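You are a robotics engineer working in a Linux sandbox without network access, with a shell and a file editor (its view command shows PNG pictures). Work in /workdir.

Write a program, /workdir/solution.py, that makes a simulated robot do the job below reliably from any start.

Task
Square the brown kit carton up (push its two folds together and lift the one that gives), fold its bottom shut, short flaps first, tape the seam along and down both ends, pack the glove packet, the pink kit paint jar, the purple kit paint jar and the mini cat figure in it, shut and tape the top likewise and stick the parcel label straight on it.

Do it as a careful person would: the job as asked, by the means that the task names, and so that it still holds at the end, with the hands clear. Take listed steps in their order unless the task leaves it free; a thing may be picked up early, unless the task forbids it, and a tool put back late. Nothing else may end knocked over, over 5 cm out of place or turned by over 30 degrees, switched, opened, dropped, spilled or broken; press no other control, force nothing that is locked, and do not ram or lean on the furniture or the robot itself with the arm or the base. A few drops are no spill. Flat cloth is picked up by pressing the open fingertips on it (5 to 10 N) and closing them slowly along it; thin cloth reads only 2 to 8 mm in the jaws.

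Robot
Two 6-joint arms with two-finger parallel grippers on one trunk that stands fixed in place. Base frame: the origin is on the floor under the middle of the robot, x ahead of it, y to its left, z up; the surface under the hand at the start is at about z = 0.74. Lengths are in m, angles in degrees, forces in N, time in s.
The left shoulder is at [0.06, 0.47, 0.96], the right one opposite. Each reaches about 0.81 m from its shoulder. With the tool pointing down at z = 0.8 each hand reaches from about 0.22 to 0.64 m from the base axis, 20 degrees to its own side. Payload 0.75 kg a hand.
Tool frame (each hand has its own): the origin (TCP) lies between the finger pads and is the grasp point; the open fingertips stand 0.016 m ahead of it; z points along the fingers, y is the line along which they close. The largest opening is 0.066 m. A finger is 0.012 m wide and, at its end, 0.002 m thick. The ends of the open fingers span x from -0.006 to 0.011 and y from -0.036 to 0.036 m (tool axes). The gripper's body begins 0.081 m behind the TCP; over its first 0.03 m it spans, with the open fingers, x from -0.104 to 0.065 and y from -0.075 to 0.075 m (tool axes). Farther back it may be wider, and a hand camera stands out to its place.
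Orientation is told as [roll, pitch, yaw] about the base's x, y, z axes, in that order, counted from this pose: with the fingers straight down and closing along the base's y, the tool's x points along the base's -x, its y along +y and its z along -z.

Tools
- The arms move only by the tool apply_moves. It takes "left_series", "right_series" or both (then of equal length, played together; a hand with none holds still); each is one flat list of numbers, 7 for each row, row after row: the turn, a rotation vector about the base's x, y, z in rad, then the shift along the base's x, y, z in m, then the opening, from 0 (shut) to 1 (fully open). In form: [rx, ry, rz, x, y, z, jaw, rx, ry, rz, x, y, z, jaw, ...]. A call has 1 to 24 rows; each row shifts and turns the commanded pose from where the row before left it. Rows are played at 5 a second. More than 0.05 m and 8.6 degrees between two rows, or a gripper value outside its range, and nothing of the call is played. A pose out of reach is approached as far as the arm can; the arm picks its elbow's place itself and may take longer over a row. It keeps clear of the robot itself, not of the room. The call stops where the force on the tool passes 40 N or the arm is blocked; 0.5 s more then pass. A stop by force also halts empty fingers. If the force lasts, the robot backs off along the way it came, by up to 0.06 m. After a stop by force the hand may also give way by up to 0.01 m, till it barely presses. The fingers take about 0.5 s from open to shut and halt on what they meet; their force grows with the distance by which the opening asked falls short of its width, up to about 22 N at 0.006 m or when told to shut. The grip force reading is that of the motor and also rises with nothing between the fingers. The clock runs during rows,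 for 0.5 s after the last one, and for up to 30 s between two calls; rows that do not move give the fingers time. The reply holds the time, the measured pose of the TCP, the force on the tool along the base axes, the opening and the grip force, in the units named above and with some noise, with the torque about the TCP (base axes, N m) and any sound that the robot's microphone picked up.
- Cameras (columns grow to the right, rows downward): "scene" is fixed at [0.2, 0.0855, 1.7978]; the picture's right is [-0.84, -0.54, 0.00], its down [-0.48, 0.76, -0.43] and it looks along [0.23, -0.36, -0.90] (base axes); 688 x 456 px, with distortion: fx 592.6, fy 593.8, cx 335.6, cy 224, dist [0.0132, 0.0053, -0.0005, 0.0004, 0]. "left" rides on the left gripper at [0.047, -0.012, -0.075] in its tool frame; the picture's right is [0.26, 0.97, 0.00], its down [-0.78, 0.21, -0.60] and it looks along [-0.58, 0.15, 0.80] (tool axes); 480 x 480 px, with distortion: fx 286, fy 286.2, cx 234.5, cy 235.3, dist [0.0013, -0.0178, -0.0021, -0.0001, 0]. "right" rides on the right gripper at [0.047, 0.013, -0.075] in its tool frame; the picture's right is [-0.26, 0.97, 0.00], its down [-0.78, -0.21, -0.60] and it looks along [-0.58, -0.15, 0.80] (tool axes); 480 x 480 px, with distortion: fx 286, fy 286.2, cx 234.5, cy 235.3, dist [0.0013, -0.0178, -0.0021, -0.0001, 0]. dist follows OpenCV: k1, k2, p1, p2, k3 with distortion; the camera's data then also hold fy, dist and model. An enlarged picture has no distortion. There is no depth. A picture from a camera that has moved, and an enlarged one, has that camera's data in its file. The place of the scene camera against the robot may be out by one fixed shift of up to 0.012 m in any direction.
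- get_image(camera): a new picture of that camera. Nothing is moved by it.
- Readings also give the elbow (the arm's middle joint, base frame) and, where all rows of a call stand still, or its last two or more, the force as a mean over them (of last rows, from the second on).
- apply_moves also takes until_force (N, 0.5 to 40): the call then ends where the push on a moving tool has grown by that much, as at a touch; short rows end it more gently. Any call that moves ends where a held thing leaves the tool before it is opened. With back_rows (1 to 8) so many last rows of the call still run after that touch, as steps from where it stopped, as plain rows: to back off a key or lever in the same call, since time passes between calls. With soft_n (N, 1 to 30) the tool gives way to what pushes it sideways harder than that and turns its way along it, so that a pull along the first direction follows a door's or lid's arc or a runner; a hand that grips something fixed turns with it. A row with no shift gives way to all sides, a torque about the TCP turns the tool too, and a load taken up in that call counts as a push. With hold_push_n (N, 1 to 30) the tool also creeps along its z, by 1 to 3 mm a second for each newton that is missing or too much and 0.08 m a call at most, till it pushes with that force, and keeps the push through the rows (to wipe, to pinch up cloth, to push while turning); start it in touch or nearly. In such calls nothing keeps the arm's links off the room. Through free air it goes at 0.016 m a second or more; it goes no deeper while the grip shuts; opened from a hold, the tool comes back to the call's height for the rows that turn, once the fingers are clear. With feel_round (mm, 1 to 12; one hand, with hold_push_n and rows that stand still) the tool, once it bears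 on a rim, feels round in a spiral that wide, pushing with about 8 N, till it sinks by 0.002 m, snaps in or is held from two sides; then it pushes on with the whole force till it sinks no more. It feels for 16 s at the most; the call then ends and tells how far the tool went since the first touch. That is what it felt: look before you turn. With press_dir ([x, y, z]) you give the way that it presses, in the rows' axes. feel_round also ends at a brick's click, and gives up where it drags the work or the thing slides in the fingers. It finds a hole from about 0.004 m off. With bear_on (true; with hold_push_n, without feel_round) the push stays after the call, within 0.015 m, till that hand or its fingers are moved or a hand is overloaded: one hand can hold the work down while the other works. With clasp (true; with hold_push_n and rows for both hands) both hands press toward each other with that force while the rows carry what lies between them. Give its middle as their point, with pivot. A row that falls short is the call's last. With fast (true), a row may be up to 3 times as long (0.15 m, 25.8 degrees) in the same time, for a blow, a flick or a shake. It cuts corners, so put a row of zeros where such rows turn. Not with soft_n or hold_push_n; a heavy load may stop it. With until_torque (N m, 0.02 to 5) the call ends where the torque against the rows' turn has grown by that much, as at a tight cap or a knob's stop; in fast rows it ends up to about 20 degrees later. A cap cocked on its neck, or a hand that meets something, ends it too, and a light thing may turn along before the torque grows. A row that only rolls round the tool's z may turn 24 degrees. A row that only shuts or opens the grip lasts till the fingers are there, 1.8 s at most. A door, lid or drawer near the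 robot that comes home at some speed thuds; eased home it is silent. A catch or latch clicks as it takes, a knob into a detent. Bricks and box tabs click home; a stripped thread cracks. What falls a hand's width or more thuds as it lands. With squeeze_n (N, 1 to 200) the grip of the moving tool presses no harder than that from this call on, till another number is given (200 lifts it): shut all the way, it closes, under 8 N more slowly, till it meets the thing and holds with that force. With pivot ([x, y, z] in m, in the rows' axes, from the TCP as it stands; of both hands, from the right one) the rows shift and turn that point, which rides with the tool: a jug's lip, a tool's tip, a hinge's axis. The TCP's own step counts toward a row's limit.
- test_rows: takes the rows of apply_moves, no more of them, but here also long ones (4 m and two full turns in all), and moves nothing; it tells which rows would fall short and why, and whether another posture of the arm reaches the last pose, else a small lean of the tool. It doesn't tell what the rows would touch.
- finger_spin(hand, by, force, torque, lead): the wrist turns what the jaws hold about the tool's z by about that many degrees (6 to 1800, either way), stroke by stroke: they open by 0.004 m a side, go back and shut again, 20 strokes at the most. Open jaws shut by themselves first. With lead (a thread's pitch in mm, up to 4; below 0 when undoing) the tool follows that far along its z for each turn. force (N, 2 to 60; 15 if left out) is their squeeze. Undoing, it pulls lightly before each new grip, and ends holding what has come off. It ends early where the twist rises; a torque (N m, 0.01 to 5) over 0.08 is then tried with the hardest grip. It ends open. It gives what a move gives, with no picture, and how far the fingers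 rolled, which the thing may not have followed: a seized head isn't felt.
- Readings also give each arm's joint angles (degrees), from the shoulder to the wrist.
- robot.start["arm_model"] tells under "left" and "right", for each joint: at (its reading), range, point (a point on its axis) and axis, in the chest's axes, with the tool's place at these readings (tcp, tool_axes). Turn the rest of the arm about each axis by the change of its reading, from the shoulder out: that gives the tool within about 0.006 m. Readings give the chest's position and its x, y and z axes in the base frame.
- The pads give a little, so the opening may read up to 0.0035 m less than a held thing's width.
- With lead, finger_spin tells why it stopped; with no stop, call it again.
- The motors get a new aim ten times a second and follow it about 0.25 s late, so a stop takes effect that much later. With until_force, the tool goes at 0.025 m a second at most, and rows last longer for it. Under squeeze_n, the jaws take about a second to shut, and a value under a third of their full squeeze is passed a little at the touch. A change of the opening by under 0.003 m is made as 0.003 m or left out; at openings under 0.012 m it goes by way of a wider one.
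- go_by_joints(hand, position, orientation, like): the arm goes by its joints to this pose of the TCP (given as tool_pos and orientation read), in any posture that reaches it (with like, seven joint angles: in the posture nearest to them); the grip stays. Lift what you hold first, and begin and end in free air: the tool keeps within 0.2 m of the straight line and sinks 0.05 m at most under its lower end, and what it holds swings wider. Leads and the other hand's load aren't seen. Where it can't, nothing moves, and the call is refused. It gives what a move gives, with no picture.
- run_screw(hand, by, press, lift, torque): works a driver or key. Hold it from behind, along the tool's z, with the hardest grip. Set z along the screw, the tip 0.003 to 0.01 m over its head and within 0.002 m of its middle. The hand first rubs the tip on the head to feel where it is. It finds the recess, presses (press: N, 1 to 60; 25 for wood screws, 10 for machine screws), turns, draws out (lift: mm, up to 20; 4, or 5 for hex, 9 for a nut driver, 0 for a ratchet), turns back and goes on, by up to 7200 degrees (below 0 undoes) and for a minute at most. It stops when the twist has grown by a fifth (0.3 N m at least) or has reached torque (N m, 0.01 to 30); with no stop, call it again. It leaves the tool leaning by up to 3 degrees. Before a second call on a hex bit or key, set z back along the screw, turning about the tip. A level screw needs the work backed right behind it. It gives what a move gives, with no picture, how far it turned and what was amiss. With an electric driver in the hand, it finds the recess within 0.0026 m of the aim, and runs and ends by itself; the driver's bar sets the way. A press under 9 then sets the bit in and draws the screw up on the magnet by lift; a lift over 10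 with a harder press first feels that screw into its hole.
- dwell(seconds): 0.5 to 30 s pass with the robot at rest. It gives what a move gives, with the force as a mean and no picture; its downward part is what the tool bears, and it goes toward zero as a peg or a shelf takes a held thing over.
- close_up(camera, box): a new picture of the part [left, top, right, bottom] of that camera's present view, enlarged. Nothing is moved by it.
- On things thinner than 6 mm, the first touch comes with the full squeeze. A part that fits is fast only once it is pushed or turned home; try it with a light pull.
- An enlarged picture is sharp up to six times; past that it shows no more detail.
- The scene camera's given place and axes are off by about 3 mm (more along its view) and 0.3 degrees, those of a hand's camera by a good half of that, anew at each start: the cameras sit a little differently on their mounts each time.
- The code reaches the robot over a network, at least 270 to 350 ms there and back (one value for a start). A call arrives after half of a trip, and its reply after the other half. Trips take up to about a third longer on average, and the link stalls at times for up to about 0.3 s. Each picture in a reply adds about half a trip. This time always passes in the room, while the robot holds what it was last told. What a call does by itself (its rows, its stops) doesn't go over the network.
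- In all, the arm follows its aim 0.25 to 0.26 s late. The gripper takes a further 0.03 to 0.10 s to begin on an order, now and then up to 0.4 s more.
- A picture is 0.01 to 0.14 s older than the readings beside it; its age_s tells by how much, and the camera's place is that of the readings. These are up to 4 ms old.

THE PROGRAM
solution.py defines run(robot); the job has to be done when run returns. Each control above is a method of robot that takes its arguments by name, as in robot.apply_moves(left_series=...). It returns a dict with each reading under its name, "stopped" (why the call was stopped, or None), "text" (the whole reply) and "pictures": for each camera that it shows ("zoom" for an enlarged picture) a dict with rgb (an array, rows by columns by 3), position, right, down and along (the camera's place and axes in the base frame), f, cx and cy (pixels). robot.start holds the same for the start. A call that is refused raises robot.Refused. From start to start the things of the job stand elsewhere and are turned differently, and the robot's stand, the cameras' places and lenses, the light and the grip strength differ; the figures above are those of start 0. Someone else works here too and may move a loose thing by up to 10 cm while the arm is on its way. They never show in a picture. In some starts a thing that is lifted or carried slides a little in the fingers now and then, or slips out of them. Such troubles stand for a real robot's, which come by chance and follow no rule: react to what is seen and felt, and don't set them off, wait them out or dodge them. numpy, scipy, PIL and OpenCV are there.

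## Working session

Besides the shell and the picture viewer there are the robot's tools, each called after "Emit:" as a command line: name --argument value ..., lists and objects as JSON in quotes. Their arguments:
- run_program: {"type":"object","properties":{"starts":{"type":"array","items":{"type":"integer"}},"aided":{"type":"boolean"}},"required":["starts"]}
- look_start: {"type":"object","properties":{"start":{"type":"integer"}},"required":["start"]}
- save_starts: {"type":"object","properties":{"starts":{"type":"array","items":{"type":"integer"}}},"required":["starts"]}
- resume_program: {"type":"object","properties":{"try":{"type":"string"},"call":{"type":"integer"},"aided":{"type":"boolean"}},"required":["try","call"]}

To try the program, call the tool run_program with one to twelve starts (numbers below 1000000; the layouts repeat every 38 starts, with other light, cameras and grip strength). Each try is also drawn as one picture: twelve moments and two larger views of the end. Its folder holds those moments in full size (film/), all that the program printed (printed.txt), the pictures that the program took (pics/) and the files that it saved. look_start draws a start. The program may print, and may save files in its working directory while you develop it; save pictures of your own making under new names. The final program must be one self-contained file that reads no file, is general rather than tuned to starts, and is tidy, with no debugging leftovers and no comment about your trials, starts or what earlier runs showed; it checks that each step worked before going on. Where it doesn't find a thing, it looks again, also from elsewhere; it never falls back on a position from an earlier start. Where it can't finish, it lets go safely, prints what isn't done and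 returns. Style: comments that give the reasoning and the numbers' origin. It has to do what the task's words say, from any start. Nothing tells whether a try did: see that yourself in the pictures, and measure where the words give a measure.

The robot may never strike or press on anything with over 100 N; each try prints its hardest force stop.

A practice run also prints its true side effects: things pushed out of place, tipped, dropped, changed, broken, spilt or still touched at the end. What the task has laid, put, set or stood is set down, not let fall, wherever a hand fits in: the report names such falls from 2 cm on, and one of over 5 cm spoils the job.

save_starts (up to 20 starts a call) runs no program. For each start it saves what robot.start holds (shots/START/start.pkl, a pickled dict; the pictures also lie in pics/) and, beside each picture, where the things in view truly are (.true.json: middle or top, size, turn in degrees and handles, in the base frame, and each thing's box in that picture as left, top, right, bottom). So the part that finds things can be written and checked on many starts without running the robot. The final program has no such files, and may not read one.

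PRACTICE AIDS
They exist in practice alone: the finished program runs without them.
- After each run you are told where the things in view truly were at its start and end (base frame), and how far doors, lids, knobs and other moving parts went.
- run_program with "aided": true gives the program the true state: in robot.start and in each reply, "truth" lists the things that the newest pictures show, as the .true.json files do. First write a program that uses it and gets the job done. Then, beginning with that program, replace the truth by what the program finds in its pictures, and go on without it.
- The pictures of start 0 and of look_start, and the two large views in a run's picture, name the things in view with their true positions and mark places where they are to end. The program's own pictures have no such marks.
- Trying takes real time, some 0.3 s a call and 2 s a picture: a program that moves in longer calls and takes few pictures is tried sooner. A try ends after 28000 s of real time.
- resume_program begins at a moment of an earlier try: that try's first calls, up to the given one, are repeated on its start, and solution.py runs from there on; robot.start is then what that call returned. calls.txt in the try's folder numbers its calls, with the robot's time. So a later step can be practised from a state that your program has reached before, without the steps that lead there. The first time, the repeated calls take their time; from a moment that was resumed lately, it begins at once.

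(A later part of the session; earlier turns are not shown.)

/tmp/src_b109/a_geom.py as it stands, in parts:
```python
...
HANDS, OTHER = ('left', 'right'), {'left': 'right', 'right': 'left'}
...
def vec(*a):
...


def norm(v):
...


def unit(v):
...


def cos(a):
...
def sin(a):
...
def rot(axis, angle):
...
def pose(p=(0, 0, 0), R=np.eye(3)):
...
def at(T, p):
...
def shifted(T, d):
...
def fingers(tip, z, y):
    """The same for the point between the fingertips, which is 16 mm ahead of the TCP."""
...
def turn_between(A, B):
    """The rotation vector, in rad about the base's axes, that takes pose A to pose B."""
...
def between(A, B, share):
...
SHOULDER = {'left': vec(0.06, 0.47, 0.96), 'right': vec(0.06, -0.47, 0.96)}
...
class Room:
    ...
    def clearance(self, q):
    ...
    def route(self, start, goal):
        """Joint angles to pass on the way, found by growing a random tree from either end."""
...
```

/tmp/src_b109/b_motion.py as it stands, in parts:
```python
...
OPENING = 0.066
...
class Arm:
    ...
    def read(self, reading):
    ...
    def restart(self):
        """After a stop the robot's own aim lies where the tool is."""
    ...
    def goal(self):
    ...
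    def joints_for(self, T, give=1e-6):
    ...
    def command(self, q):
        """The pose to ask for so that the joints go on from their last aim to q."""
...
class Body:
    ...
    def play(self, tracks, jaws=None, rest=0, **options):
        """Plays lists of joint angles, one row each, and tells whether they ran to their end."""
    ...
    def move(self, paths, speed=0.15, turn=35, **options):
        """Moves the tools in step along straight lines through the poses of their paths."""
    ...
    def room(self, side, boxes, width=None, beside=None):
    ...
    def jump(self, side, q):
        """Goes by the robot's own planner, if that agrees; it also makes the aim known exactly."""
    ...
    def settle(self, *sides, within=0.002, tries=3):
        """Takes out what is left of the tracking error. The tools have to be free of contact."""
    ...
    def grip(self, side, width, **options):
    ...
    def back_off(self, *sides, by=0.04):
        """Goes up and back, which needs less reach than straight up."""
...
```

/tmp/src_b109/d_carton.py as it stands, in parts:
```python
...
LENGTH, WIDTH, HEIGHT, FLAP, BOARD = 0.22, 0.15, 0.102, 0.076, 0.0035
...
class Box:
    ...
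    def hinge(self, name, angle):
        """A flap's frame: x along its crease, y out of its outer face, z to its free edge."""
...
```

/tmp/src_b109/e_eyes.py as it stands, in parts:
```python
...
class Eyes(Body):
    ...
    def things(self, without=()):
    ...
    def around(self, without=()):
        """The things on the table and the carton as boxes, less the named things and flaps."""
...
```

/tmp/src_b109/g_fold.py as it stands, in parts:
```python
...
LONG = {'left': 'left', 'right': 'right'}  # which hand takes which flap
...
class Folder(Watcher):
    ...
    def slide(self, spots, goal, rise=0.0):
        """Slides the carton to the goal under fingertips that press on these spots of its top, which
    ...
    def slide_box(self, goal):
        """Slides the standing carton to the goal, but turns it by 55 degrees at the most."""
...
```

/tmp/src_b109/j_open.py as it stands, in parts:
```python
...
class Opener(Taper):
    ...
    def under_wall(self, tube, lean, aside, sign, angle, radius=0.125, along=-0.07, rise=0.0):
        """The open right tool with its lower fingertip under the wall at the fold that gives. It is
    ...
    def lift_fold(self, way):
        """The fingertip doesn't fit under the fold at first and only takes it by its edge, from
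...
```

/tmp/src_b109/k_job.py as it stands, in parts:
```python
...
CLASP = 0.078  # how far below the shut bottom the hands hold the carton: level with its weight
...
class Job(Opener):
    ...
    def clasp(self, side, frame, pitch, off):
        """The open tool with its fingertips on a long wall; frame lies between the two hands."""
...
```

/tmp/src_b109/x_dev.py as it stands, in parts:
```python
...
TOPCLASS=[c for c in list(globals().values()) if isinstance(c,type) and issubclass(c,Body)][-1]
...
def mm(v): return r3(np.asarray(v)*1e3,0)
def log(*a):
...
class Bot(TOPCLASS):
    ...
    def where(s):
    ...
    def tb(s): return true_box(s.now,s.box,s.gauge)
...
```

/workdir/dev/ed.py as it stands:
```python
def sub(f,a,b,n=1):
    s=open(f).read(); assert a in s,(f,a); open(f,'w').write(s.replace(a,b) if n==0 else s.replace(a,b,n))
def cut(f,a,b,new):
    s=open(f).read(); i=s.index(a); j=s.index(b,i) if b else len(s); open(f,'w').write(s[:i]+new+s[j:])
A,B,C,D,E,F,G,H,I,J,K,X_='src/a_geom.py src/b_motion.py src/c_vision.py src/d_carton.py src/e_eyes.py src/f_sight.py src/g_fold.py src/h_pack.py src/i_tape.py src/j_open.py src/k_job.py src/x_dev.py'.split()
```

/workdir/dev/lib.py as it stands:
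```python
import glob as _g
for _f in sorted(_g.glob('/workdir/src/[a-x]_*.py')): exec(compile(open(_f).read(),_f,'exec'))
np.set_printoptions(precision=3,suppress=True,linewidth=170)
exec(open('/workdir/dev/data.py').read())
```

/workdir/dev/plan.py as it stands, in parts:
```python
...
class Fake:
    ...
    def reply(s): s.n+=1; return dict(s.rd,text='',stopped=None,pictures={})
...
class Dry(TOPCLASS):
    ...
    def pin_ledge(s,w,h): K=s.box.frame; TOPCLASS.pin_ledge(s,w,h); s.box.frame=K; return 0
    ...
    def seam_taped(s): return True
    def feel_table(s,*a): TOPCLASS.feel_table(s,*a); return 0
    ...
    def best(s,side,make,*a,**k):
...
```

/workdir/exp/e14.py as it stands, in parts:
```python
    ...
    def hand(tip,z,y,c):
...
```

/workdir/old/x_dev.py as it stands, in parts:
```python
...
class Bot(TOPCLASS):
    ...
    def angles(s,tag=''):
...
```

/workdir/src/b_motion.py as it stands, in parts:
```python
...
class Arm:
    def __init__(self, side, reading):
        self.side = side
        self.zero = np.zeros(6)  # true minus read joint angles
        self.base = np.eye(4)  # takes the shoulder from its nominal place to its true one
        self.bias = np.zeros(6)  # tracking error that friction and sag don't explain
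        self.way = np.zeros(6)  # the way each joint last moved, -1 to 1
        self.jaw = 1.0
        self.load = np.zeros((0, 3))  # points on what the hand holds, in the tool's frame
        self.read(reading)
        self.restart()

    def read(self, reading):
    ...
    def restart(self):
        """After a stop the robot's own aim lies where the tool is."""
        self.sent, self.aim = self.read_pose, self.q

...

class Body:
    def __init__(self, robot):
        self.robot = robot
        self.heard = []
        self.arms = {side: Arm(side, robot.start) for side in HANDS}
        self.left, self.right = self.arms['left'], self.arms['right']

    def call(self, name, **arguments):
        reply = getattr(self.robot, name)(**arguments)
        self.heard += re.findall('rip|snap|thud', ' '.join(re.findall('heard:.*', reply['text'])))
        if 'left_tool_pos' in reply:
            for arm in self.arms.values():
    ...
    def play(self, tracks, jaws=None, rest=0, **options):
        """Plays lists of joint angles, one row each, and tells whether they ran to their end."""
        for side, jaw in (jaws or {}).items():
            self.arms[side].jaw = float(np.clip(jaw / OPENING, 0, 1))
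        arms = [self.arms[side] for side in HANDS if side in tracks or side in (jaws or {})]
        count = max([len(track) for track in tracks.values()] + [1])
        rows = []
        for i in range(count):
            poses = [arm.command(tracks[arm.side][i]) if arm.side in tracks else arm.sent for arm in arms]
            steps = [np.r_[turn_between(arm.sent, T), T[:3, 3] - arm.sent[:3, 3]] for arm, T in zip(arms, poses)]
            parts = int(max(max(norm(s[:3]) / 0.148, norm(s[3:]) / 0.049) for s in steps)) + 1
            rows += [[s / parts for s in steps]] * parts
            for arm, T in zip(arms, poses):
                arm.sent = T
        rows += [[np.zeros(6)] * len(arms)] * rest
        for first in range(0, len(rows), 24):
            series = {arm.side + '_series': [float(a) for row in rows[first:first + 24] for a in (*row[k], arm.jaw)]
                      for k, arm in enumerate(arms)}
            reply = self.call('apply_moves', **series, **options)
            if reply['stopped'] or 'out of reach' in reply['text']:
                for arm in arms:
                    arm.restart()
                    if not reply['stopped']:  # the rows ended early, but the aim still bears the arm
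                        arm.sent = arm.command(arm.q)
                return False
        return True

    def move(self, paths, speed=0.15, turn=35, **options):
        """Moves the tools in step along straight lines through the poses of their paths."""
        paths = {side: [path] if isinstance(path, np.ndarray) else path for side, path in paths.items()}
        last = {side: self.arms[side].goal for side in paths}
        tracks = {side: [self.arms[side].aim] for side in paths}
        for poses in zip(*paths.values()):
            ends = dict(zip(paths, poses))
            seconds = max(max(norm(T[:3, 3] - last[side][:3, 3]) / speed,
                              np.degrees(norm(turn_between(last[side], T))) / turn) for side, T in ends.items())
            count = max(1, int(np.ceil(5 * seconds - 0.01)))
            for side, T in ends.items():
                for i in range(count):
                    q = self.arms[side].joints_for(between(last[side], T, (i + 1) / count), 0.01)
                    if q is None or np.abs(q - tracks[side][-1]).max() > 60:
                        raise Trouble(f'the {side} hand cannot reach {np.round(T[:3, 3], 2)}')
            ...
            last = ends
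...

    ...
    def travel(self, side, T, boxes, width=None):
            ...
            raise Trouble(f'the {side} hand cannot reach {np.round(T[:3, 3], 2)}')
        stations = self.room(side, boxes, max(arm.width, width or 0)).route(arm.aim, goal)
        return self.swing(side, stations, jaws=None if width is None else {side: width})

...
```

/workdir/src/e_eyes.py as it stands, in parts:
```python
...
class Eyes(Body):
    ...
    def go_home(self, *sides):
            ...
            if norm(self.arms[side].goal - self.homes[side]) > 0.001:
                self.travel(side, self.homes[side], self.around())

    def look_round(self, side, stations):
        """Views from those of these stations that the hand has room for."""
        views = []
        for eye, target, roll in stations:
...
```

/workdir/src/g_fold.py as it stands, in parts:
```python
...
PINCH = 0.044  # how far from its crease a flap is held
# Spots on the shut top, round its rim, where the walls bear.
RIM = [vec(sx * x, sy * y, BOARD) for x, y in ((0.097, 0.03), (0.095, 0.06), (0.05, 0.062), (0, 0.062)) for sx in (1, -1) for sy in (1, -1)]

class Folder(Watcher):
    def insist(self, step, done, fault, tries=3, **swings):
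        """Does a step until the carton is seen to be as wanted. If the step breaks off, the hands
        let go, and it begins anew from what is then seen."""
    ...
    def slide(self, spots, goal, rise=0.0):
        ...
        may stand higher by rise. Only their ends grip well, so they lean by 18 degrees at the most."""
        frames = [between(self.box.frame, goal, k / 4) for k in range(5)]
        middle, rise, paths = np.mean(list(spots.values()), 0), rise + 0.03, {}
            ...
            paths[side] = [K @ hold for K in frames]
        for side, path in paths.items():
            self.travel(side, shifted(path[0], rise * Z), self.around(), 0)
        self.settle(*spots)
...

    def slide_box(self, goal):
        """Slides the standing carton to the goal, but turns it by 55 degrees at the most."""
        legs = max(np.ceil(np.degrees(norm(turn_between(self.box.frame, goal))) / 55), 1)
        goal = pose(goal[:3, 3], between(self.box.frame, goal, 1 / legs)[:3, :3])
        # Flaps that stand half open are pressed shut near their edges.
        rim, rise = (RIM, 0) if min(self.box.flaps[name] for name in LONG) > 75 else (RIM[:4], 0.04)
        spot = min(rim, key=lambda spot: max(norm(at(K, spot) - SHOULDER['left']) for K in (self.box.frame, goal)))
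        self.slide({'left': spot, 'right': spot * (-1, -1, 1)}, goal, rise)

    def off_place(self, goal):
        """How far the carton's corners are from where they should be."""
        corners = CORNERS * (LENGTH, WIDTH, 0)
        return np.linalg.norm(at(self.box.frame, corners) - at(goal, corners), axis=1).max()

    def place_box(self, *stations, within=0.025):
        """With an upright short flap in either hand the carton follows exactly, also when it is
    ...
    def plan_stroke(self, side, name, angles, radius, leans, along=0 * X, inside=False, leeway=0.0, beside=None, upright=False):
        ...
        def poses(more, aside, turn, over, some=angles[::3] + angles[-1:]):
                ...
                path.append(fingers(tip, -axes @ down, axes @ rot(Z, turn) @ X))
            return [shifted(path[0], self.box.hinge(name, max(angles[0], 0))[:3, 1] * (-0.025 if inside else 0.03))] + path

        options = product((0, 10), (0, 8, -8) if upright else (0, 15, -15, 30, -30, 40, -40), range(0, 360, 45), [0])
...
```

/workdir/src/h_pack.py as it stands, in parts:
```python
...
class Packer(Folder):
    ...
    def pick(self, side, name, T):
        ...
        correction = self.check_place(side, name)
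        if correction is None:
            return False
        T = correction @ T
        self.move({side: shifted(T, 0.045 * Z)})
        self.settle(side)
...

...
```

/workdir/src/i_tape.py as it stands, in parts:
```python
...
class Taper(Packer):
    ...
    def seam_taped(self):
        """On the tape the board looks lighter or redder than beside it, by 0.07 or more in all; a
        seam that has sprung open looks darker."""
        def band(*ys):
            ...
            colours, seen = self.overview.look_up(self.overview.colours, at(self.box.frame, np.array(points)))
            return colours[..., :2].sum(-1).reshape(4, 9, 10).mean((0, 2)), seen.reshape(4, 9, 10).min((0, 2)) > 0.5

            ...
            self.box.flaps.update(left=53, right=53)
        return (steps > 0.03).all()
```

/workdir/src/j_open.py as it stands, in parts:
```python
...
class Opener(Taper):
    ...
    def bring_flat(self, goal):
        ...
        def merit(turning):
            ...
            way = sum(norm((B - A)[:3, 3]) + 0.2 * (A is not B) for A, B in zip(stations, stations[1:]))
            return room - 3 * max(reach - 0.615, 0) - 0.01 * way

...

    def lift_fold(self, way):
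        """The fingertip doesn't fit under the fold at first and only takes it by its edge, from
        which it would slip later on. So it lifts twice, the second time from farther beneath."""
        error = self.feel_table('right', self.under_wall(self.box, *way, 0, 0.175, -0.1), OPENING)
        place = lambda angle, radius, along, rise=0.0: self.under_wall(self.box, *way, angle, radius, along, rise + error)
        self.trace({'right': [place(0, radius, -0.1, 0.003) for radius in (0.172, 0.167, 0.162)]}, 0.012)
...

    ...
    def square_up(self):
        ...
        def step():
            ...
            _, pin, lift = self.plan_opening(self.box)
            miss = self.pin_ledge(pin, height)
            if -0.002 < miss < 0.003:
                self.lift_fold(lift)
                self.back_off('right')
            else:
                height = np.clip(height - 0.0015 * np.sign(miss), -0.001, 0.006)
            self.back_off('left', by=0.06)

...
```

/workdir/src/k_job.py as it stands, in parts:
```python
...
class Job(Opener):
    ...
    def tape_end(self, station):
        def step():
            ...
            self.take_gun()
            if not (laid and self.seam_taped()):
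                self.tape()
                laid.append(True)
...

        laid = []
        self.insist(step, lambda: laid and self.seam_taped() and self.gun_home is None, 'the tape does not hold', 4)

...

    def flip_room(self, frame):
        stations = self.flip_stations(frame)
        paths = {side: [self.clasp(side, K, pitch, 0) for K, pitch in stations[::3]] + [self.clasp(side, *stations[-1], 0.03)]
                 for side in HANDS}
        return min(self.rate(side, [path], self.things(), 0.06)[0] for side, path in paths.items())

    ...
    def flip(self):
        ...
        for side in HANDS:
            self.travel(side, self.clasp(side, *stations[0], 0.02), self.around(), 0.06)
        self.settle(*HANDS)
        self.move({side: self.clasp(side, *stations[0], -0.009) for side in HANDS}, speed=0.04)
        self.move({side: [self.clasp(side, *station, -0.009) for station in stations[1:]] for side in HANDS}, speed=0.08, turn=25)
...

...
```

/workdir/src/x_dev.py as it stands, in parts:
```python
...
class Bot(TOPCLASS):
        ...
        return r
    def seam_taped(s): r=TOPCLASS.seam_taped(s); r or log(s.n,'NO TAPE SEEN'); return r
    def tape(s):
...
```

```bash
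cd /workdir && cat dev/plan.py && cat /tmp/p4.py && cat /tmp/p8.py && grep -h '!!' runs/109_start*/log.txt | cut -c1-200
```

```text
"""kinematic stand-in: Dry(start) has the true layout and perfect arms"""
exec(open('/workdir/dev/lib.py').read())
import sys,traceback,copy
DB=pickle.load(open('/workdir/dev/db.pkl','rb')); FRICTION[:]=0; SAG[:]=0
class Fake:
    class Refused(Exception): pass
    def __init__(s,start):
        s.start=pickle.load(open(f'/workdir/shots/{start}/start.pkl','rb')); s.rd=dict(s.start); s.n=s.rows=0; s.cmd={}; s.hold=0.002
        for h in HANDS: s.put(h,HOME[h]); s.start.update({k:v for k,v in s.rd.items() if k!='pictures'})
    def put(s,h,T):
        q=ik(h,T); s.cmd[h]=T
        if q is not None: s.rd[h+'_joint angles']=list(np.insert(q,2,0))
        s.rd[h+'_tool_pos']=list(T[:3,3]); s.rd[h+'_orientation']=Rotation.from_matrix(T[:3,:3]@DOWN.T).as_euler('xyz',degrees=True)
    def reply(s): s.n+=1; return dict(s.rd,text='',stopped=None,pictures={})
    def apply_moves(s,left_series=None,right_series=None,**k):
        s.rows+=len(left_series or right_series)//7
        for h,r in (('left',left_series),('right',right_series)):
            if r:
                T=s.cmd[h]
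                for row in np.reshape(r,(-1,7)): T=pose(T[:3,3]+row[3:6],Rotation.from_rotvec(row[:3]).as_matrix()@T[:3,:3])
                s.put(h,T); s.rd[h+'_grip_width']=max(row[6]*0.066,s.hold if 'squeeze_n' in k or s.rd[h+'_grip_width']==s.hold else 0)
        return s.reply()
    def __getattr__(s,n): return lambda **k:s.reply()
class Dry(TOPCLASS):
    def __init__(s,start):
        F=Fake(start); st=pickle.load(open(f'/workdir/shots/{start}/start.pkl','rb')); R=copy.copy(F.start)
        s.mk=None; F.start=st; TOPCLASS.__init__(s,F)
        for h in HANDS: s.arms[h].read(F.rd); s.arms[h].restart()
        d=DB[start]; s.places=dict(d['places']); s.box=Tube(d['flat']); s.front,s.left_edge=d['edges'] or (0.25,0.42)
        s.places.setdefault(LEAFLET,standing(0.68,-0.25,TABLE,0)); s.places.setdefault(GUN,standing(0.52,-0.64,0.769,5)); s.notes=[]; s.start=start
    def ck(s,n): pass
    def lower(s,sides,*a,**k): return s.arms[list(sides)[0]].tcp[2,3]-0.006
    def pin_ledge(s,w,h): K=s.box.frame; TOPCLASS.pin_ledge(s,w,h); s.box.frame=K; return 0
    def roll(s,face,along,slope,off):
        TOPCLASS.roll(s,face,along,slope,off); return ['rip'] if off<0 else []
    def sight_gun(s): return 1
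    def match(s,*a): return 0,None
    def look_down(s,*a): pass
    def seam_taped(s): return True
    def feel_table(s,*a): TOPCLASS.feel_table(s,*a); return 0
    def check_place(s,side,name): return np.eye(4)
    def report(s,t): raise
    def unbend(s,st,fl,*a):
        TOPCLASS.unbend(s,st,fl,*a)
    def check_pinch(s,side): pass
    def find_box(s,*a,**k): s.go_home(*HANDS); return True
    def find_again(s,name): raise Trouble('find again '+name)
    def rate(s,*a,**k): s.found=TOPCLASS.rate(s,*a,**k); return s.found
    def best(s,side,make,*a,**k):
        o=TOPCLASS.best(s,side,make,*a,**k); s.rate(side,[make(*o)],*a[1:4]); s.notes.append(f"{sys._getframe(1).f_code.co_name[:6]}.{side[0]}{s.found[0]*1e3:.0f}"); s.way=o; return o
    def pick(s,side,name,T):
        s.robot.hold=SIZES[name][1]; s.notes.append(f"{side[0]}:{name[:3]}{np.degrees(np.arccos(min(1,-T[2,2]))):.0f}"); return TOPCLASS.pick(s,side,name,T)
    def take_gun(s): s.robot.hold=0.022; TOPCLASS.take_gun(s)
    def return_gun(s): TOPCLASS.return_gun(s); s.robot.hold=0.002
    def release(s,*a): s.robot.hold=0.002; return TOPCLASS.release(s,*a)
def each(f,starts=None):
    from multiprocessing import Pool
    global _f; _f=f
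    with Pool(2) as p:
        for line in p.imap(_one,starts or [int(a) for a in sys.argv[1:]] or range(38)): print(line,flush=True)
def _one(start):
    b=Dry(start); t0=time.time()
    try: r=_f(b) or ''
    except Trouble as e: r=f'TROUBLE {e} in '+'>'.join(f.name for f in traceback.extract_tb(e.__traceback__)[2:])
    return f"{start} {' '.join(b.notes)} {r} [{b.robot.n} calls {b.robot.rows} rows {time.time()-t0:.0f}s]"
def why(b,side,path,boxes,width=0.0):
    arm=b.arms[side]; out=[]
    for T in path:
        q=arm.joints_for(T)
        if q is None: out.append('ik'); continue
        R=b.room(side,[],width); pts=at(T,R.points); g=[gap(pts,[x]) for x in boxes]; k=int(np.argmin(g))
        w=R.points[np.argmin([gap(p[None],[boxes[k]]) for p in pts])]
        out.append(f"s{slack(side,q)*1e3:.0f} a{R.clearance(q)*1e3:.0f} g{g[k]*1e3:.0f}#{k-len(boxes)}{mm(w)} q{r3(q,0)}")
    return '\n   '.join(out)
def from_ck(run,name):
    b=Dry(int(run.split('start')[1])%38); st=thaw(pickle.load(open(f'/workdir/runs/{run}/ck_{name}.pkl','rb')))
    for k in ('box','places','front','left_edge','homes'): setattr(b,k,st[k])
    for h in HANDS:
        a=b.arms[h]; s=st['arms'][h]; a.zero,a.base=s.zero,s.base; b.robot.put(h,fk(h,s.aim)); b.robot.rd[h+'_grip_width']=s.width; a.read(b.robot.rd); a.restart(); a.jaw=s.jaw
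    return b
exec(open('/workdir/dev/plan.py').read())
def f(b):
    b.clear_table(); b.notes.clear()
    if b.start in (3,30,28,34,29): b.box=Tube(standing(0.35,-0.19,TABLE,-90)@pose(-LEDGE*vec(1,1,0)),80)
    else: b.square_up()
    b.notes.clear()
    for n in 'shut_bottom seal swivel flip fill shut_top seal take_label stick_label'.split(): getattr(b,n)()
    b.notes=[n for n in b.notes if ':' not in n and int(re.findall(r'-?\d+$',n)[0])<5]
each(f)
exec(open('/workdir/dev/plan.py').read())
def f(b):
    for n in list(HOLDS): b.places.pop(n)
    S=[]; sl=b.slide
    def slide(spots,goal,rise=0): S.append(len(spots)); sl(spots,goal,rise)
    b.slide=slide; b.square_up(); b.notes.clear(); G=b.box.frame
    return f"{S} {mm(b.opening_room(G))}"
each(f)
367 !!  row 1 (right ): the held thing left the tool seal>tape_end>insist>take_gun
433 !!  row 4 (right ): the held thing left the tool seal>tape_end>insist>return_gun>travel
139 !!  row 1 (right ) at 40 N  square_up>insist>lift_fold>feel_table>lower
499 !!  row 1 (right ) at 40 N  seal>tape_end>insist>return_gun>grip
205 !!  row 1 (right ) at 42 N  square_up>insist>lift_fold>feel_table>lower
225 !!  row 2 (right ) at 40 N  square_up>insist>lift_fold>trace
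```

```bash
cd /workdir && cat /tmp/q1.py /tmp/q2.py /tmp/q4.py; cat exp/f3.py; cat dev/db.py
```

```text
exec(open('/workdir/dev/plan.py').read())
for run in ('109_start5','109_start13','109_start7','109_start15'):
    b=from_ck(run,'flip'); st={}
    print(run,show(b.box))
    for side in HANDS:
        st[side]=b.plan_stroke(side, side, [0, -20, -40, -60, -80, -98], 0.06, (15, 20), inside=True, beside=st.get('left'))
        print(side,r3(b.way,1),b.notes[-1],'tip',mm(at(inv(b.box.frame)@st[side][0],(0.003,0,0.016))),'z',r3((inv(b.box.frame)@st[side][0])[:3,2],2))
    for side in HANDS:
        a=b.arms[side]; R=b.room(side,b.around(),a.width); q=a.joints_for(st[side][0]); print('  ',side,'w',a.width,'clear',mm(R.clearance(q)),mm(b.room(side,b.around(),0).clearance(q)),len(R.route(a.aim,q)),r3(q,0)); b.travel(side,st[side][0],b.around(),0)
exec(open('/workdir/dev/plan.py').read())
import re
def leans(T):
    d=T[:3,:3].T@(-Z); return f'{np.degrees(np.arctan2(d[0],d[2])):4.0f}x{np.degrees(np.arctan2(d[1],d[2])):4.0f}y'
for run in ('109_start15','109_start7','109_start5','109_start13','109_start16'):
    L=[l for l in open(f'/workdir/runs/{run}/log.txt') if re.match(r'\d+ (place_box|tape_end|swivel) \[',l) and 'l90' in l]
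    for a,c in zip(L,L[1:]):
        if 'place_box' not in c: continue
        n=int(a.split()[0]); top=n>900 and run in('109_start15','109_start7')
        if run=='109_start15' and 1054<n<1210: continue
        b=from_ck(run,'shut_top' if top else 'shut_bottom')
        x,y,h=map(float,re.search(r'\[(-?\d+),(-?\d+)\] h(\S+)',a).groups()); h=h+180*('tape_end' in a and h>100)
        b.box=Box(standing(x/1e3,y/1e3,b.box.frame[2,3],h)); b.box.flaps=dict.fromkeys(SIDES,90)
        got={}; lower=b.lower
        def lo(sides,*a):
            for s in sides: got[s]=leans(b.arms[s].goal)+str(mm(at(inv(b.box.frame),b.arms[s].goal[:3,3]))[:2]).replace(' ','')
        b.lower=lo; b.slide_box(b.station(b.box.frame[2,3]))
        print(run[9:],'full' if top else 'empt',f'{wrap(h):4.0f}',got['left'],got['right'],(re.findall('moved.*',c) or [''])[0])
exec(open('/workdir/dev/lib.py').read())
import glob,re
for run in sorted(glob.glob('/workdir/runs/109_start*')):
    L=[l for l in open(run+'/log.txt') if re.match(r'\d+ (tape_end|seal) \[',l)]
    for l in L[:2]+L[-1:]:
        n=int(l.split()[0]); b,v=reload_shot(f'{run}/shot_{n:04d}.pkl'); T=b.tb()
        def band(*ys):
            points = [[(x, sign * y, BOARD) for x in np.linspace(-0.1, 0.08, 90)] for y in ys for sign in (1, -1)]
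            c, seen = v.look_up(v.colours, at(T.frame, np.array(points)))
            return c.reshape(4, 9, 10,3).mean((0, 2))
        d=band(0.013,0.017)-band(0.032,0.036)
        if T.flaps['left']>40: print(run[-7:],n,int(T.flaps['left']),'L',r3(d[::2,0]*100,0),'a',r3(d[::2,1]*100,0),'b',r3(d[::2,2]*100,0))
def run(robot):
    b=Bot(robot,STATES); b.steps(*ALL)
"""db.py: true layouts of all starts seen so far -> dev/db.pkl"""
__name__='x'; exec(open('/workdir/dev/layouts.py').read())
EDGES=pickle.load(open('/workdir/dev/edges.pkl','rb')) if os.path.exists('/workdir/dev/edges.pkl') else {}
EDGES.update({1:(.272,.42),4:(.224,.464),8:(.276,.364),12:(.268,.416),15:(.272,.416),16:(.18,.516),21:(.224,.464),24:(.272,.364),29:(.224,.464),30:(.228,.368),32:(.224,.368),35:(.272,.524)})
LEAF={1:(.732,-.183,-8),12:(.709,-.249,-1),16:(.659,-.1,-7),21:(.718,-.248,3),35:(.717,-.172,0)}
DB={}
for s in range(38):
    L=things(s); extra={}
    for d in sorted(glob.glob('/workdir/runs/*_start*')):
        if int(d.split('start')[1])%38==s and int(os.path.basename(d)[:3])>=79:
            for f in sorted(glob.glob(d+'/shot_*.pkl'))[:15]:
                L+=pickle.load(open(f,'rb'))['truth'] or []
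            for f in glob.glob(d+'/ck_survey.pkl'):
                o=pickle.load(open(f,'rb')); o=o.get('own',o)
                if 'front' in o: EDGES[s]=o['front'],o['left_edge']; extra=o['places']
    T={}; jars={}
    for t in L:
        if 'jar' in t['name']: jars.setdefault(tuple(np.round(t['centre'],2)),t)
        else: T.setdefault(t['name'],t)
    F=lambda t,z=None:pose(t['centre'] if z is None else (*t['centre'][:2],z),rot(Z,t['yaw']))
    P_={PACKET:F(T['glove packet']),CAT:F(T['mini cat figure']),FEEDER:F(T['parcel label'])}
    for n,t in zip((PINK,PURPLE),jars.values()): P_[n]=pose(t['centre'])
    if 'red tape gun' in T: P_[GUN]=F(T['red tape gun'])@pose((0.0365,0.009,0))
    if 'leaflet' in T: P_[LEAFLET]=F(T['leaflet'],TABLE)@pose(R=rot(Z,90))@pose((-0.0965,0,0))
    elif s in LEAF: P_[LEAFLET]=standing(*LEAF[s][:2],TABLE,LEAF[s][2])
    elif LEAFLET in extra: P_[LEAFLET]=extra[LEAFLET]
    k=[n for n in ('brown kit carton','brown kit carton inside') if n in T]; e=rot(Z,T[k[0]]['yaw'])@X
    c=V(*T['brown kit carton']['centre']) if 'brown kit carton' in T else V(*T['brown kit carton left wall']['centre'])+0.035*e
    DB[s]=dict(places=P_,flat=pose(V(c[0],c[1],TABLE)-0.11*e,rot(Z,heading(e))),edges=EDGES.get(s))
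    print(s,EDGES.get(s),'feeder',r3(P_[FEEDER][:2,3],2),'flat',r3(DB[s]['flat'][:2,3],2),round(heading(e)),*[(n[:4],r3(P_[n][:2,3],2),round(heading(P_[n][:3,0]))) for n in (GUN,LEAFLET) if n in P_],len(jars))
pickle.dump(DB,open('/workdir/dev/db.pkl','wb'))
```

```bash
cd /workdir && cat runs/*/log.txt | grep '!!' | sed -E 's/^[0-9]+ //; s/[0-9]+/N/g' | cut -c1-110 | sed -E 's/ [a-z_]+>.*//' | sort | uniq -c | sort -rn | head -20; grep -h -i 'stopped' runs/109_start*/printed.txt runs/109_start*/calls.txt | head; OMP_NUM_THREADS=1 python3 /tmp/q4.py; for s in 1 9; do grep -E 'shut_b|seal|place_box' runs/109_start$s/log.txt | head -8; done
```

```text
     75 apply_moves !! stopped in row N (right hand): the force on the tool passed its limit at N N (the readings are 
     44 apply_moves !! None ['stops so far: N, the hardest at N N']
     13 apply_moves !! stopped in row N (right hand): the arm was blocked; the commanded pose is now the measured one 
     13 apply_moves !! None ['heard: rip']
     12 !!  row N (right ) at N N 
     10 apply_moves !! None ['right hand out of reach, approached as far as the arm can: row N (row N: joint N at its 
      9 apply_moves !! stopped in row N (left hand): the force on the tool passed its limit at N N (the readings are f
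      7 go_by_joints !! None ['stops so far: N, the hardest at N N']
      7 close_up !! None ['N.N times; it has an f, cx and cy of its own']
      7 !!  ["left  out of reach: row N (row N: the arm would meet the robot's body; short by N.N m and N.N degrees)"]
      5 apply_moves !! None ["right hand out of reach, approached as far as the arm can: row N (row N: the arm can't t
      3 apply_moves !! stopped in row N (right hand): the arm was blocked (hand on something outside); the commanded p
      3 apply_moves !! None ['heard: snap']
      3 !!  row N (right ): the held thing left the tool
      2 apply_moves !! stopped in row N (left hand): the arm was blocked; the commanded pose is now the measured one [
      2 apply_moves !! None ["left hand out of reach, approached as far as the arm can: row N (row N: the arm would me
      1 apply_moves !! stopped in row N (right hand): the held thing left the tool; the commanded pose is now the meas
      1 apply_moves !! stopped in row N (right hand): the force on the tool changed by as much as was asked; the comma
      1 apply_moves !! stopped in row N (left hand): the force on the tool changed by as much as was asked; the comman
      1 apply_moves !! None ['heard: snap, rip']
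_start0 354 52 L [-24, -35, -96, -88, -34] a [-1, -1, -4, -4, -1] b [-2, -1, 3, 7, -1]
_start0 437 90 L [-2, 14, 29, 41, 43] a [13, 6, 0, -4, -4] b [-10, 4, 16, 21, 22]
_start0 485 90 L [-2, 14, 29, 40, 43] a [13, 6, 0, -4, -4] b [-10, 4, 16, 21, 22]
start13 282 53 L [-30, -36, -56, -31, -36] a [1, 0, -9, -9, 0] b [-1, 0, 13, 15, 0]
start13 365 53 L [-24, -32, -46, -31, -33] a [0, 0, -13, -9, -1] b [0, 1, 21, 14, 1]
start13 572 90 L [13, 27, 41, 45, 36] a [7, 1, -5, -7, -3] b [2, 16, 23, 24, 21]
start15 356 51 L [-20, -34, -144, -72, -36] a [-1, -1, 3, -8, -1] b [1, 2, 0, 12, 2]
start15 430 90 L [6, 21, 35, 45, 45] a [9, 3, -2, -5, -5] b [-4, 9, 19, 23, 23]
start15 1339 90 L [10, 23, 36, 42, 40] a [7, 1, -3, -5, -4] b [1, 12, 20, 23, 22]
start16 285 53 L [-27, -36, -100, -35, -32] a [-1, -1, -2, -9, -2] b [0, 1, 7, 13, 1]
start16 353 90 L [-8, 4, 20, 36, 44] a [15, 10, 3, -3, -5] b [-19, -4, 8, 18, 22]
start16 482 90 L [-6, 6, 22, 37, 44] a [15, 9, 2, -3, -5] b [-18, -3, 10, 19, 22]
_start2 294 53 L [-17, -31, -95, -108, -31] a [0, 0, -2, -2, -1] b [2, 3, 7, 8, 2]
_start2 367 90 L [-22, -17, -9, 1, 12] a [20, 18, 15, 11, 7] b [-41, -32, -21, -9, 3]
_start2 588 90 L [-24, -19, -13, -3, 6] a [21, 19, 17, 13, 9] b [-45, -36, -26, -15, -3]
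_start5 282 52 L [-31, -39, -113, -49, -37] a [0, 0, -2, -10, -1] b [-2, -1, -1, 13, 0]
_start5 352 90 L [-12, 0, 15, 31, 41] a [17, 12, 5, -1, -4] b [-24, -9, 5, 16, 21]
_start5 503 90 L [-9, 2, 19, 33, 42] a [16, 11, 4, -2, -5] b [-22, -7, 7, 18, 22]
_start7 379 52 L [-19, -32, -99, -68, -31] a [-1, -2, -4, -7, -2] b [3, 3, 5, 13, 2]
_start7 455 90 L [3, 17, 31, 43, 46] a [10, 4, -1, -5, -6] b [-6, 6, 16, 21, 23]
_start7 1094 90 L [2, 15, 28, 37, 42] a [10, 4, 0, -3, -5] b [-6, 6, 15, 21, 22]
269 shut_bott [322,-68] h91.9 sk2.6 n89? f1 l-1 r0 ERR[7,4],-1.2 moved[-13,9],-0
301 shut_bott [332,-67] h92.3 sk2.6 n78 f94 l-1 r0 ERR[7,1],-0.7 n~89
312 place_box [356,-113] h124.8 sk2.5 n78 f90 l-1 r-0 ERR[4,-3],-1.0 n~89 f~96
312 best seal>insist>fold_long>plan_stroke left [0.0, -40.0, 335.0, -0.6] 2
358 seal [430,-68] h125.1 sk0.1 n79 f90 l6? r8 ERR[4,-1],-0.9 n~89 f~96 moved[70,48],1
368 place_box [363,-111] h124.9 sk0.8 n78 f90 l7 r9 ERR[4,-2],-0.9 n~89 f~96
368 best seal>insist>fold_long>plan_stroke left [0.0, -40.0, -20.0, -0.6] 2
368 best seal>insist>fold_long>pinch>prefer left [44.0, 12.0, 1.0] 3
360 shut_bott [326,-62] h91.8 sk3.6 n-1 f1 l-1 r0 n~70 moved[-10,16],-0
388 shut_bott [326,-26] h93.6 sk5.9 n-2 f1 l-1 r0 n~71 moved[0,37],2
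417 shut_bott [324,13] h94.7 sk9.4 n-2 f1 l-1 r0 ERR[0,8],-0.2 n~70 f~-4 moved[-2,36],1
TROUBLE shut_bottom Trouble('a short bottom flap does not stay shut') shut_bottom>insist 
```

```bash
cd /workdir && cat > /tmp/ed1.py <<'EOF'
exec(open('dev/ed.py').read())
# 1 stops
sub(B,"""        self.read(reading)
        self.restart()
""","""        self.lost = False  # whether the robot's own aim is known only roughly
        self.read(reading)
        self.restart()
""")
sub(B,'''        """After a stop the robot's own aim lies where the tool is."""
''','''        """Takes the robot's own aim to lie where the tool is."""
''')
cut(B,"            if reply['stopped'] or 'out of reach' in reply['text']:","    def move(self","""            if reply['stopped'] or 'out of reach' in reply['text']:
                self.regain(arms, reply['stopped'] or '')
                return False
        return True

    def regain(self, moved, why):
        \"\"\"A call that ends early puts the aims of both arms where the tools are, and a free tool
        then sags below that. The arm that was at rest gets its old aim back.\"\"\"
        aims = {arm.side: [arm.aim] for arm in self.arms.values() if arm not in moved}
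        for arm in self.arms.values():
            arm.restart()
            arm.lost = True
            if arm.side + ' hand' not in why or 'held thing' in why:
                arm.sent = arm.command(arm.q)
        if aims and not self.regaining:
            self.regaining = True
            self.play(aims)
            self.regaining = False

""")
sub(B,"class Body:\n","class Body:\n    regaining = False\n\n")
sub(B,"""        stations = self.room(side, boxes, max(arm.width, width or 0)).route(arm.aim, goal)
""","""        if width is not None and width < arm.width - 0.01:
            self.grip(side, width)
        stations = self.room(side, boxes, width).route(arm.aim, goal)
""")
sub(B,"""        arm.sent = T
        return True
""","""        arm.sent, arm.lost = T, False
        return True
""")
sub(E,"""                self.travel(side, self.homes[side], self.around())

    def look_round""","""                self.travel(side, self.homes[side], self.around())
            if self.arms[side].lost:
                self.jump(side, self.arms[side].aim)

    def look_round""")
# right hand feels first
sub(J,"def lift_fold(self, way):","def lift_fold(self, way, error):")
sub(J,"""        error = self.feel_table('right', self.under_wall(self.box, *way, 0, 0.175, -0.1), OPENING)
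        place = lambda angle, radius""","""        place = lambda angle, radius""")
sub(J,"""            miss = self.pin_ledge(pin, height)
            if -0.002 < miss < 0.003:
                self.lift_fold(lift)
                self.back_off('right')
            else:
                height = np.clip(height - 0.0015 * np.sign(miss), -0.001, 0.006)
""","""            error = self.feel_table('right', self.under_wall(self.box, *lift, 0, 0.175, -0.1), OPENING)
            miss = self.pin_ledge(pin, height)
            if -0.002 < miss < 0.003:
                self.lift_fold(lift, error)
            else:
                height = np.clip(height - 0.0015 * np.sign(miss), -0.001, 0.006)
            self.back_off('right')
""")
# 2 splay
sub(G,"""            return [shifted(path[0], self.box.hinge(name, max(angles[0], 0))[:3, 1] * (-0.025 if inside else 0.03))] + path
""","""            offs = [(0, -0.02, 0.035), (0, -0.02, 0)] if inside else [(0, 0.03, 0)]
            return [shifted(path[0], self.box.hinge(name, max(angles[0], 0))[:3, :3] @ off) for off in offs] + path
""")
# 3 slide
cut(G,"# Spots on the shut top","\n\nclass Folder","""# Spots on the top at which the carton is slid: in the corners, where two walls bear, or near the
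# edges of long flaps that stand half open.
CORNER_SPOTS, EDGE_SPOTS = ([vec(sx * x, sy * y, BOARD) for sx in (1, -1) for sy in (1, -1)] for x, y in ((0.095, 0.06), (0.097, 0.03)))
LEFT_REACH = 0.61  # from the left shoulder, with the fingertip pointing down
""")
cut(G,"        frames = [between(self.box.frame, goal, k / 4) for k in range(5)]","        for side, path in paths.items():\n            self.travel","""        frames = [between(self.box.frame, goal, k / 6) for k in range(7)]
        middle, rise, paths = at(frames[3], np.mean(list(spots.values()), 0)), rise + 0.03, {}
        for side, spot in spots.items():
            tips = np.array([at(K, spot) for K in frames])
            outward = unit((tips[3] - SHOULDER[side]) * (1, 1, 0))
            path = lambda lean, turn, rise=0: [fingers(tip + rise * Z, outward * sin(lean) - Z * cos(lean), rot(Z, turn) @ X) for tip in tips]
            # The hand is widest toward its -x, which is kept away from the other hand.
            ways = [way for way in product((0, 10, 18), range(0, 360, 30)) if path(*way)[0][:3, 0] @ (middle - tips[3]) > -1e-6]
            beside = [shifted(T, rise * Z) for T in paths['left'][2:5]] if paths else [self.homes[OTHER[side]]]
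            paths[side] = path(*self.best(side, lambda *way: path(*way, rise)[::3], ways, self.things(), 0, beside))
""")
cut(G,"    def slide_box(self, goal):","    def off_place","""    def slide_box(self, goal):
        \"\"\"Slides the standing carton to the goal, but turns it only as far as the left hand can follow.\"\"\"
        start, turn = self.box.frame, np.degrees(norm(turn_between(self.box.frame, goal)))
        spots, rise = (CORNER_SPOTS, 0) if min(self.box.flaps[name] for name in LONG) > 75 else (EDGE_SPOTS, 0.04)

        def leg(spot, share):
            end = pose(goal[:3, 3], between(start, goal, share)[:3, :3])
            reach = max(norm((at(between(start, end, k / 3), spot) - SHOULDER['left'])[:2]) for k in range(4))
            return share * turn - 5000 * max(reach - LEFT_REACH, 0) - 10 * reach, spot, end

        shares = np.linspace(0, min(100 / (turn + 1e-9), 1), 21)
        _, spot, end = max((leg(spot, share) for spot in spots for share in shares), key=lambda leg: leg[0])
        self.slide({'left': spot, 'right': spot * (-1, -1, 1)}, end, rise)

""")
sub(J,"3 * max(reach - 0.615, 0)","3 * max(reach - LEFT_REACH - 0.005, 0)")
# 4 pick
sub(H,"""        if correction is None:
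            return False
        T = correction @ T
""","""        if correction is None or arm.joints_for(correction @ T, 0.002) is None or arm.joints_for(shifted(correction @ T, 0.07 * Z), 0.002) is None:
            return False
        T = correction @ T
""")
# 5 flip
sub(K,"""        paths = {side: [self.clasp(side, K, pitch, 0) for K, pitch in stations[::3]] + [self.clasp(side, *stations[-1], 0.03)]
                 for side in HANDS}
""","""        paths = {side: self.approach(side, frame) + [self.clasp(side, *station, 0) for station in stations[3::3]]
                 + [self.clasp(side, *stations[-1], 0.03)] for side in HANDS}
""")
sub(K,"    def flip_room(self, frame):","""    def approach(self, side, frame):
        return [self.clasp(side, frame @ pose((rise - CLASP) * Z), 12, 0.02) for rise in (0.07, 0)]

    def flip_room(self, frame):""")
sub(K,"""            self.travel(side, self.clasp(side, *stations[0], 0.02), self.around(), 0.06)
        self.settle(*HANDS)
""","""            self.travel(side, self.approach(side, self.box.frame)[0], self.around(), 0.06)
        self.move({side: self.approach(side, self.box.frame)[1] for side in HANDS})
        self.settle(*HANDS)
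""")
# 6 tape check
cut(I,'        """On the tape the board looks','        def band','''        """On the tape the board looks lighter or redder than beside it, by 0.15 or more in all; a
        seam that has sprung open looks darker by as much."""
''')
sub(I,"return colours[..., :2].sum(-1).reshape","return (colours @ (1, 2, 0)).reshape")
sub(I,"return (steps > 0.03).all()","return (steps < 0.03).sum() <= 1")
sub(K,"""            if not (laid and self.seam_taped()):
""","""            if not (self.seam_taped() and laid):
""")
sub(K,"lambda: laid and self.seam_taped() and self.gun_home","lambda: self.seam_taped() and laid and self.gun_home")
sub(X_,"def seam_taped(s): r=TOPCLASS.seam_taped(s); r or log(s.n,'NO TAPE SEEN'); return r","""def seam_taped(s): r=TOPCLASS.seam_taped(s); t=s.tb(); t and r!=(t.flaps['left']>80) and log(s.n,'TAPE CHECK WRONG',r); return r
    def travel(s,side,T,boxes,width=None):
        q=s.arms[side].joints_for(T,0.005); c=1 if q is None else s.room(side,boxes,width).clearance(q)
        c<0.003 and log(s.n,'tight travel',s.where(),side,mm(c)); return TOPCLASS.travel(s,side,T,boxes,width)""")
EOF
python3 /tmp/ed1.py && cat dev/lib.py && sed -n 1,120p src/c_vision.py
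```

```text
import glob as _g
for _f in sorted(_g.glob('/workdir/src/[a-x]_*.py')): exec(compile(open(_f).read(),_f,'exec'))
np.set_printoptions(precision=3,suppress=True,linewidth=170)
exec(open('/workdir/dev/data.py').read())
# ---------------------------------------------------------------- cameras


def nudge(p, about=np.zeros(3)):
    """A small correction: a shift p[:3] in mm and a turn p[3:] in degrees about a point."""
    R = spin(p[3:])
    return pose(p[:3] / 1000 + about - R @ about, R)


def camera_pose(picture):
    axes = np.column_stack([picture[name] for name in ('right', 'down', 'along')])
    return pose(picture['position'], Rotation.from_matrix(axes).as_matrix())


class View:
    """A picture freed of distortion, with the camera's pose as the robot gave it."""

    def __init__(self, picture):
        f = picture['f']
        self.K = np.array([[f, 0, picture['cx']], [0, picture.get('fy', f), picture['cy']], [0, 0, 1]])
        rgb = np.asarray(picture['rgb'], np.float32)
        if picture.get('dist') is not None:
            rgb = cv2.undistort(rgb, self.K, np.array(picture['dist'], float))
        self.rgb = rgb
        self.given = self.T = camera_pose(picture)
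        self.side = self.q = None  # the hand that carries the camera, and its arm's joint angles
        self.free = np.ones(rgb.shape[:2], np.float32)  # 0 where the robot hides the room
        self.colours = self.light = self.scale = None
        self.tints = {}

    def pixels(self, points, T=None):
        local = at(inv(self.T if T is None else T), points)
        return (local[..., :2] / np.maximum(local[..., 2:], 0.005)) * np.diag(self.K)[:2] + self.K[:2, 2]

    def rays(self, pixels):
        xy = (np.asarray(pixels, float) - self.K[:2, 2]) / np.diag(self.K)[:2]
        return np.concatenate([xy, np.ones(xy.shape[:-1] + (1,))], -1) @ self.T[:3, :3].T

    def on_level(self, pixels, z):
        rays = self.rays(pixels)
        return self.T[:3, 3] + rays * ((z - self.T[2, 3]) / rays[..., 2:])

    def hide(self, points, margin=6):
        """Marks the convex hull of these points as hidden."""
        hull = cv2.convexHull(np.clip(self.pixels(points), -3000, 3000).astype(np.int32))
        cv2.fillConvexPoly(self.free, hull, 0)
        cv2.polylines(self.free, [hull], True, 0, 2 * margin)

    def hide_balls(self, points, radius):
        depths = at(inv(self.T), points)[:, 2]
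        for pixel, depth in zip(np.clip(self.pixels(points), -3000, 3000).astype(int).tolist(), depths):
            if depth > radius + 0.01:
                cv2.circle(self.free, pixel, int(self.K[0, 0] * radius / depth) + 1, 0, -1)

    def look_up(self, image, points):
        """The image's values at these points, and how well each is seen, from 0 to 1."""
        pixels = self.pixels(points)
        return sample(image, pixels), sample(self.free, pixels)

    def balance(self):
        """Gives the colours as logarithms, relative to the grey table: brightness, red against
        green and blue against green. That takes out each camera's exposure and colour cast."""
        logs = np.log(cv2.GaussianBlur(self.rgb, (0, 0), 0.7) + 6) @ np.float32([[1 / 3, 1, 0], [1 / 3, -1, -1], [1 / 3, 0, 1]])
        values, seen = self.look_up(logs, grid(TABLE)[24:-24:2, :-48:2])
        values = values[seen > 0.99] if (seen > 0.99).sum() > 50 else logs.reshape(-1, 3)
        grey = values[(np.abs(values[:, 1] - 0.02) < 0.16) & (np.abs(values[:, 2] + 0.06) < 0.16) & (values[:, 0] > 3.9)]
        self.colours = logs - np.median(grey if len(grey) > 20 else values, 0)
        self.light = self.colours[..., 0].copy()
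        self.scale = self.K[0, 0] / max(self.T[2, 3] - TABLE, 0.15) / 1.2  # pixels to a metre, roughly


def grid(z):
    """Points 4 mm apart on a level over the table, as far as the hands reach."""
    x, y = np.meshgrid(np.arange(0.152, 0.82, 0.004), np.arange(-0.84, 0.58, 0.004), indexing='ij')
    return np.stack([x, y, np.full_like(x, z)], -1)


def sample(image, pixels):
    """The image's values at pixels given as a table; 0 beyond its border."""
    pixels = np.asarray(pixels, np.float32)
    return cv2.remap(image, pixels[..., 0], pixels[..., 1], cv2.INTER_LINEAR)


def finger_points(width):
    """The corners of each finger in the tool's frame: a thin triangle, 12 mm wide at its end."""
    return [np.array([[x, sign * (width / 2 + y), z] for z, xs, ys in ((0.016, (-0.006, 0.008), (0, 0.003)),
                                                                       (-0.06, (-0.024, 0.024), (0, 0.022)))
                      for x in xs for y in ys]) for sign in (-1, 1)]


def edge_points(edges, step=0.008):
    """Points along edges (from, to), each with a second point that gives the edge's direction."""
    rows = []
    for a, b in edges:
        a, b = np.asarray(a, float), np.asarray(b, float)
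        count = max(2, int(norm(b - a) / step))
        rows += [(p, p + 0.002 * unit(b - a)) for p in a + np.outer((np.arange(count) + 0.5) / count, b - a)]
    return np.array(rows)


def find_steps(view, image, points, reach, least):
    """Looks across each edge, within reach pixels, for where the image falls most steeply.

    Seen from the camera, an edge runs with its bright side on the left. Gives which points had
    such a step, the pixels where it lies and the edges' normals in the picture."""
    here, ahead = view.pixels(points[:, 0]), view.pixels(points[:, 1])
    along = (ahead - here) / np.maximum(np.linalg.norm(ahead - here, axis=1, keepdims=True), 1e-9)
    normal = np.column_stack([-along[:, 1], along[:, 0]])
    offsets = np.arange(-reach - 2, reach + 2.1, 0.5)
    line = here[:, None] + offsets[None, :, None] * normal[:, None]
    profile = np.mean([sample(image, line + k * along[:, None]) for k in (-1.5, 0, 1.5)], 0)
    profile = ndimage.gaussian_filter1d(profile, 1.5, axis=1)
    free = ndimage.minimum_filter1d(sample(view.free, line), 9, axis=1)[:, 3:-3] > 0.99
    fall = np.where(free, profile[:, :-6] - profile[:, 6:], 0)
    best = np.argmax(fall[:, 1:-1] * (1 - 0.3 * (offsets[4:-4] / reach) ** 2), axis=1) + 1
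    a, b, c = (fall[np.arange(len(best)), best + k] for k in (-1, 0, 1))
    found = (b > least) & (b >= a) & (b >= c) & (a > 0) & (c > 0) & free[:, free.shape[1] // 2]
    offset = offsets[3:-3][best] + 0.25 * (a - c) / np.minimum(a - 2 * b + c, -1e-9)
    return found, here + offset[:, None] * normal, normal
```

```bash
cd /workdir && ls runs/109_start0 | grep -v shot_ | head -30; cat runs/109_start0/log.txt | cut -c1-220 | tail -32; grep -l 'held thing' runs/*/log.txt; grep -n -E 'slid|slip' runs/1*/log.txt | grep -v slide | head
```

```text
calls.txt
ck_clear_table.pkl
ck_shut_bottom.pkl
ck_square_up.pkl
ck_survey.pkl
cks.txt
film
film.png
log.txt
moves.txt
pics
printed.txt
rolls.txt
solution.py
flat [399, -110, 740] h-92.6 a2.0 gauge [-1, 5, 0] 0.6 edges 0.224 0.372 labe[-1, -2, 0] tape[0, 1, 0] pink[0, -1] purp[0, -1] glov[-2, -3, 3] cat [0, -3, -2]
141 square_up [445,-49] h-93.3 a2.0
155 square_up [464,-54] h-109.8 a2.0
167 square_up [489,-56] h-108.3 a2.0
178 square_up [541,-87] h-108.5 a2.0
196 pin 44 30 1 h2.5 miss -0.4 e-2 [5, -6, 20]
231 square_up [554,-91] h-108.5 a89.7
274 shut_bott [337,-66] h91.9 sk2.7 n108 f1 l1 r0 ERR[2,3],0.1 n~100
304 shut_bott [340,-66] h91.9 sk2.6 n95 f96 l1 r-0 n~100
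312 place_box [356,-116] h124.9 sk2.6 n95 f93 l1 r-1 n~100
354 seal [349,-126] h127.1 sk2.2 n95 f91 l53 r53 n~100
359 check tape ok [4, 5, 1]
367 !!  row 1 (right ): the held thing left the tool seal>tape_end>insist>take_gun
372 check tape ok [4, 6, 3]
382 sight 0.79 droop 2.8 true 4.7
431 tape  F -38,-24,-3,17 S -81,-63,-46,-28,-10,15,24,49,66,83,100 | lat,rot [-1, 0] [11, 4]
433 !!  row 4 (right ): the held thing left the tool seal>tape_end>insist>return_gun>travel
433 RETRY Trying again, as the tape gun has slipped out of the fingers. step>return_gun>check_gun
437 tape_end [348,-125] h126.8 sk2.4 n95 f91 l90 r90 n~100
482 AGAIN tape gun [683, -542, 769] ?
482 RETRY Trying again, as the right hand cannot reach [ 0.71 -0.63  0.83]. step>take_gun>travel
483 tape_end [348,-125] h126.8 sk2.4 n95 f91 l90 r90 n~100
483 RETRY Trying again, as the right hand cannot reach [ 0.71 -0.63  0.83]. step>take_gun>travel
484 tape_end [348,-125] h126.8 sk2.4 n95 f91 l90 r90 n~100
484 RETRY Trying again, as the right hand cannot reach [ 0.71 -0.63  0.83]. step>take_gun>travel
485 tape_end [348,-125] h126.8 sk2.4 n95 f91 l90 r90 n~100
TROUBLE seal_bottom Trouble('the tape does not hold') seal_bottom>seal>tape_end>insist 
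runs/080_start0/log.txt
runs/107_start1/log.txt
runs/108_start0/log.txt
runs/109_start0/log.txt
runs/109_start0/log.txt:18:433 RETRY Trying again, as the tape gun has slipped out of the fingers. step>return_gun>check_gun
```

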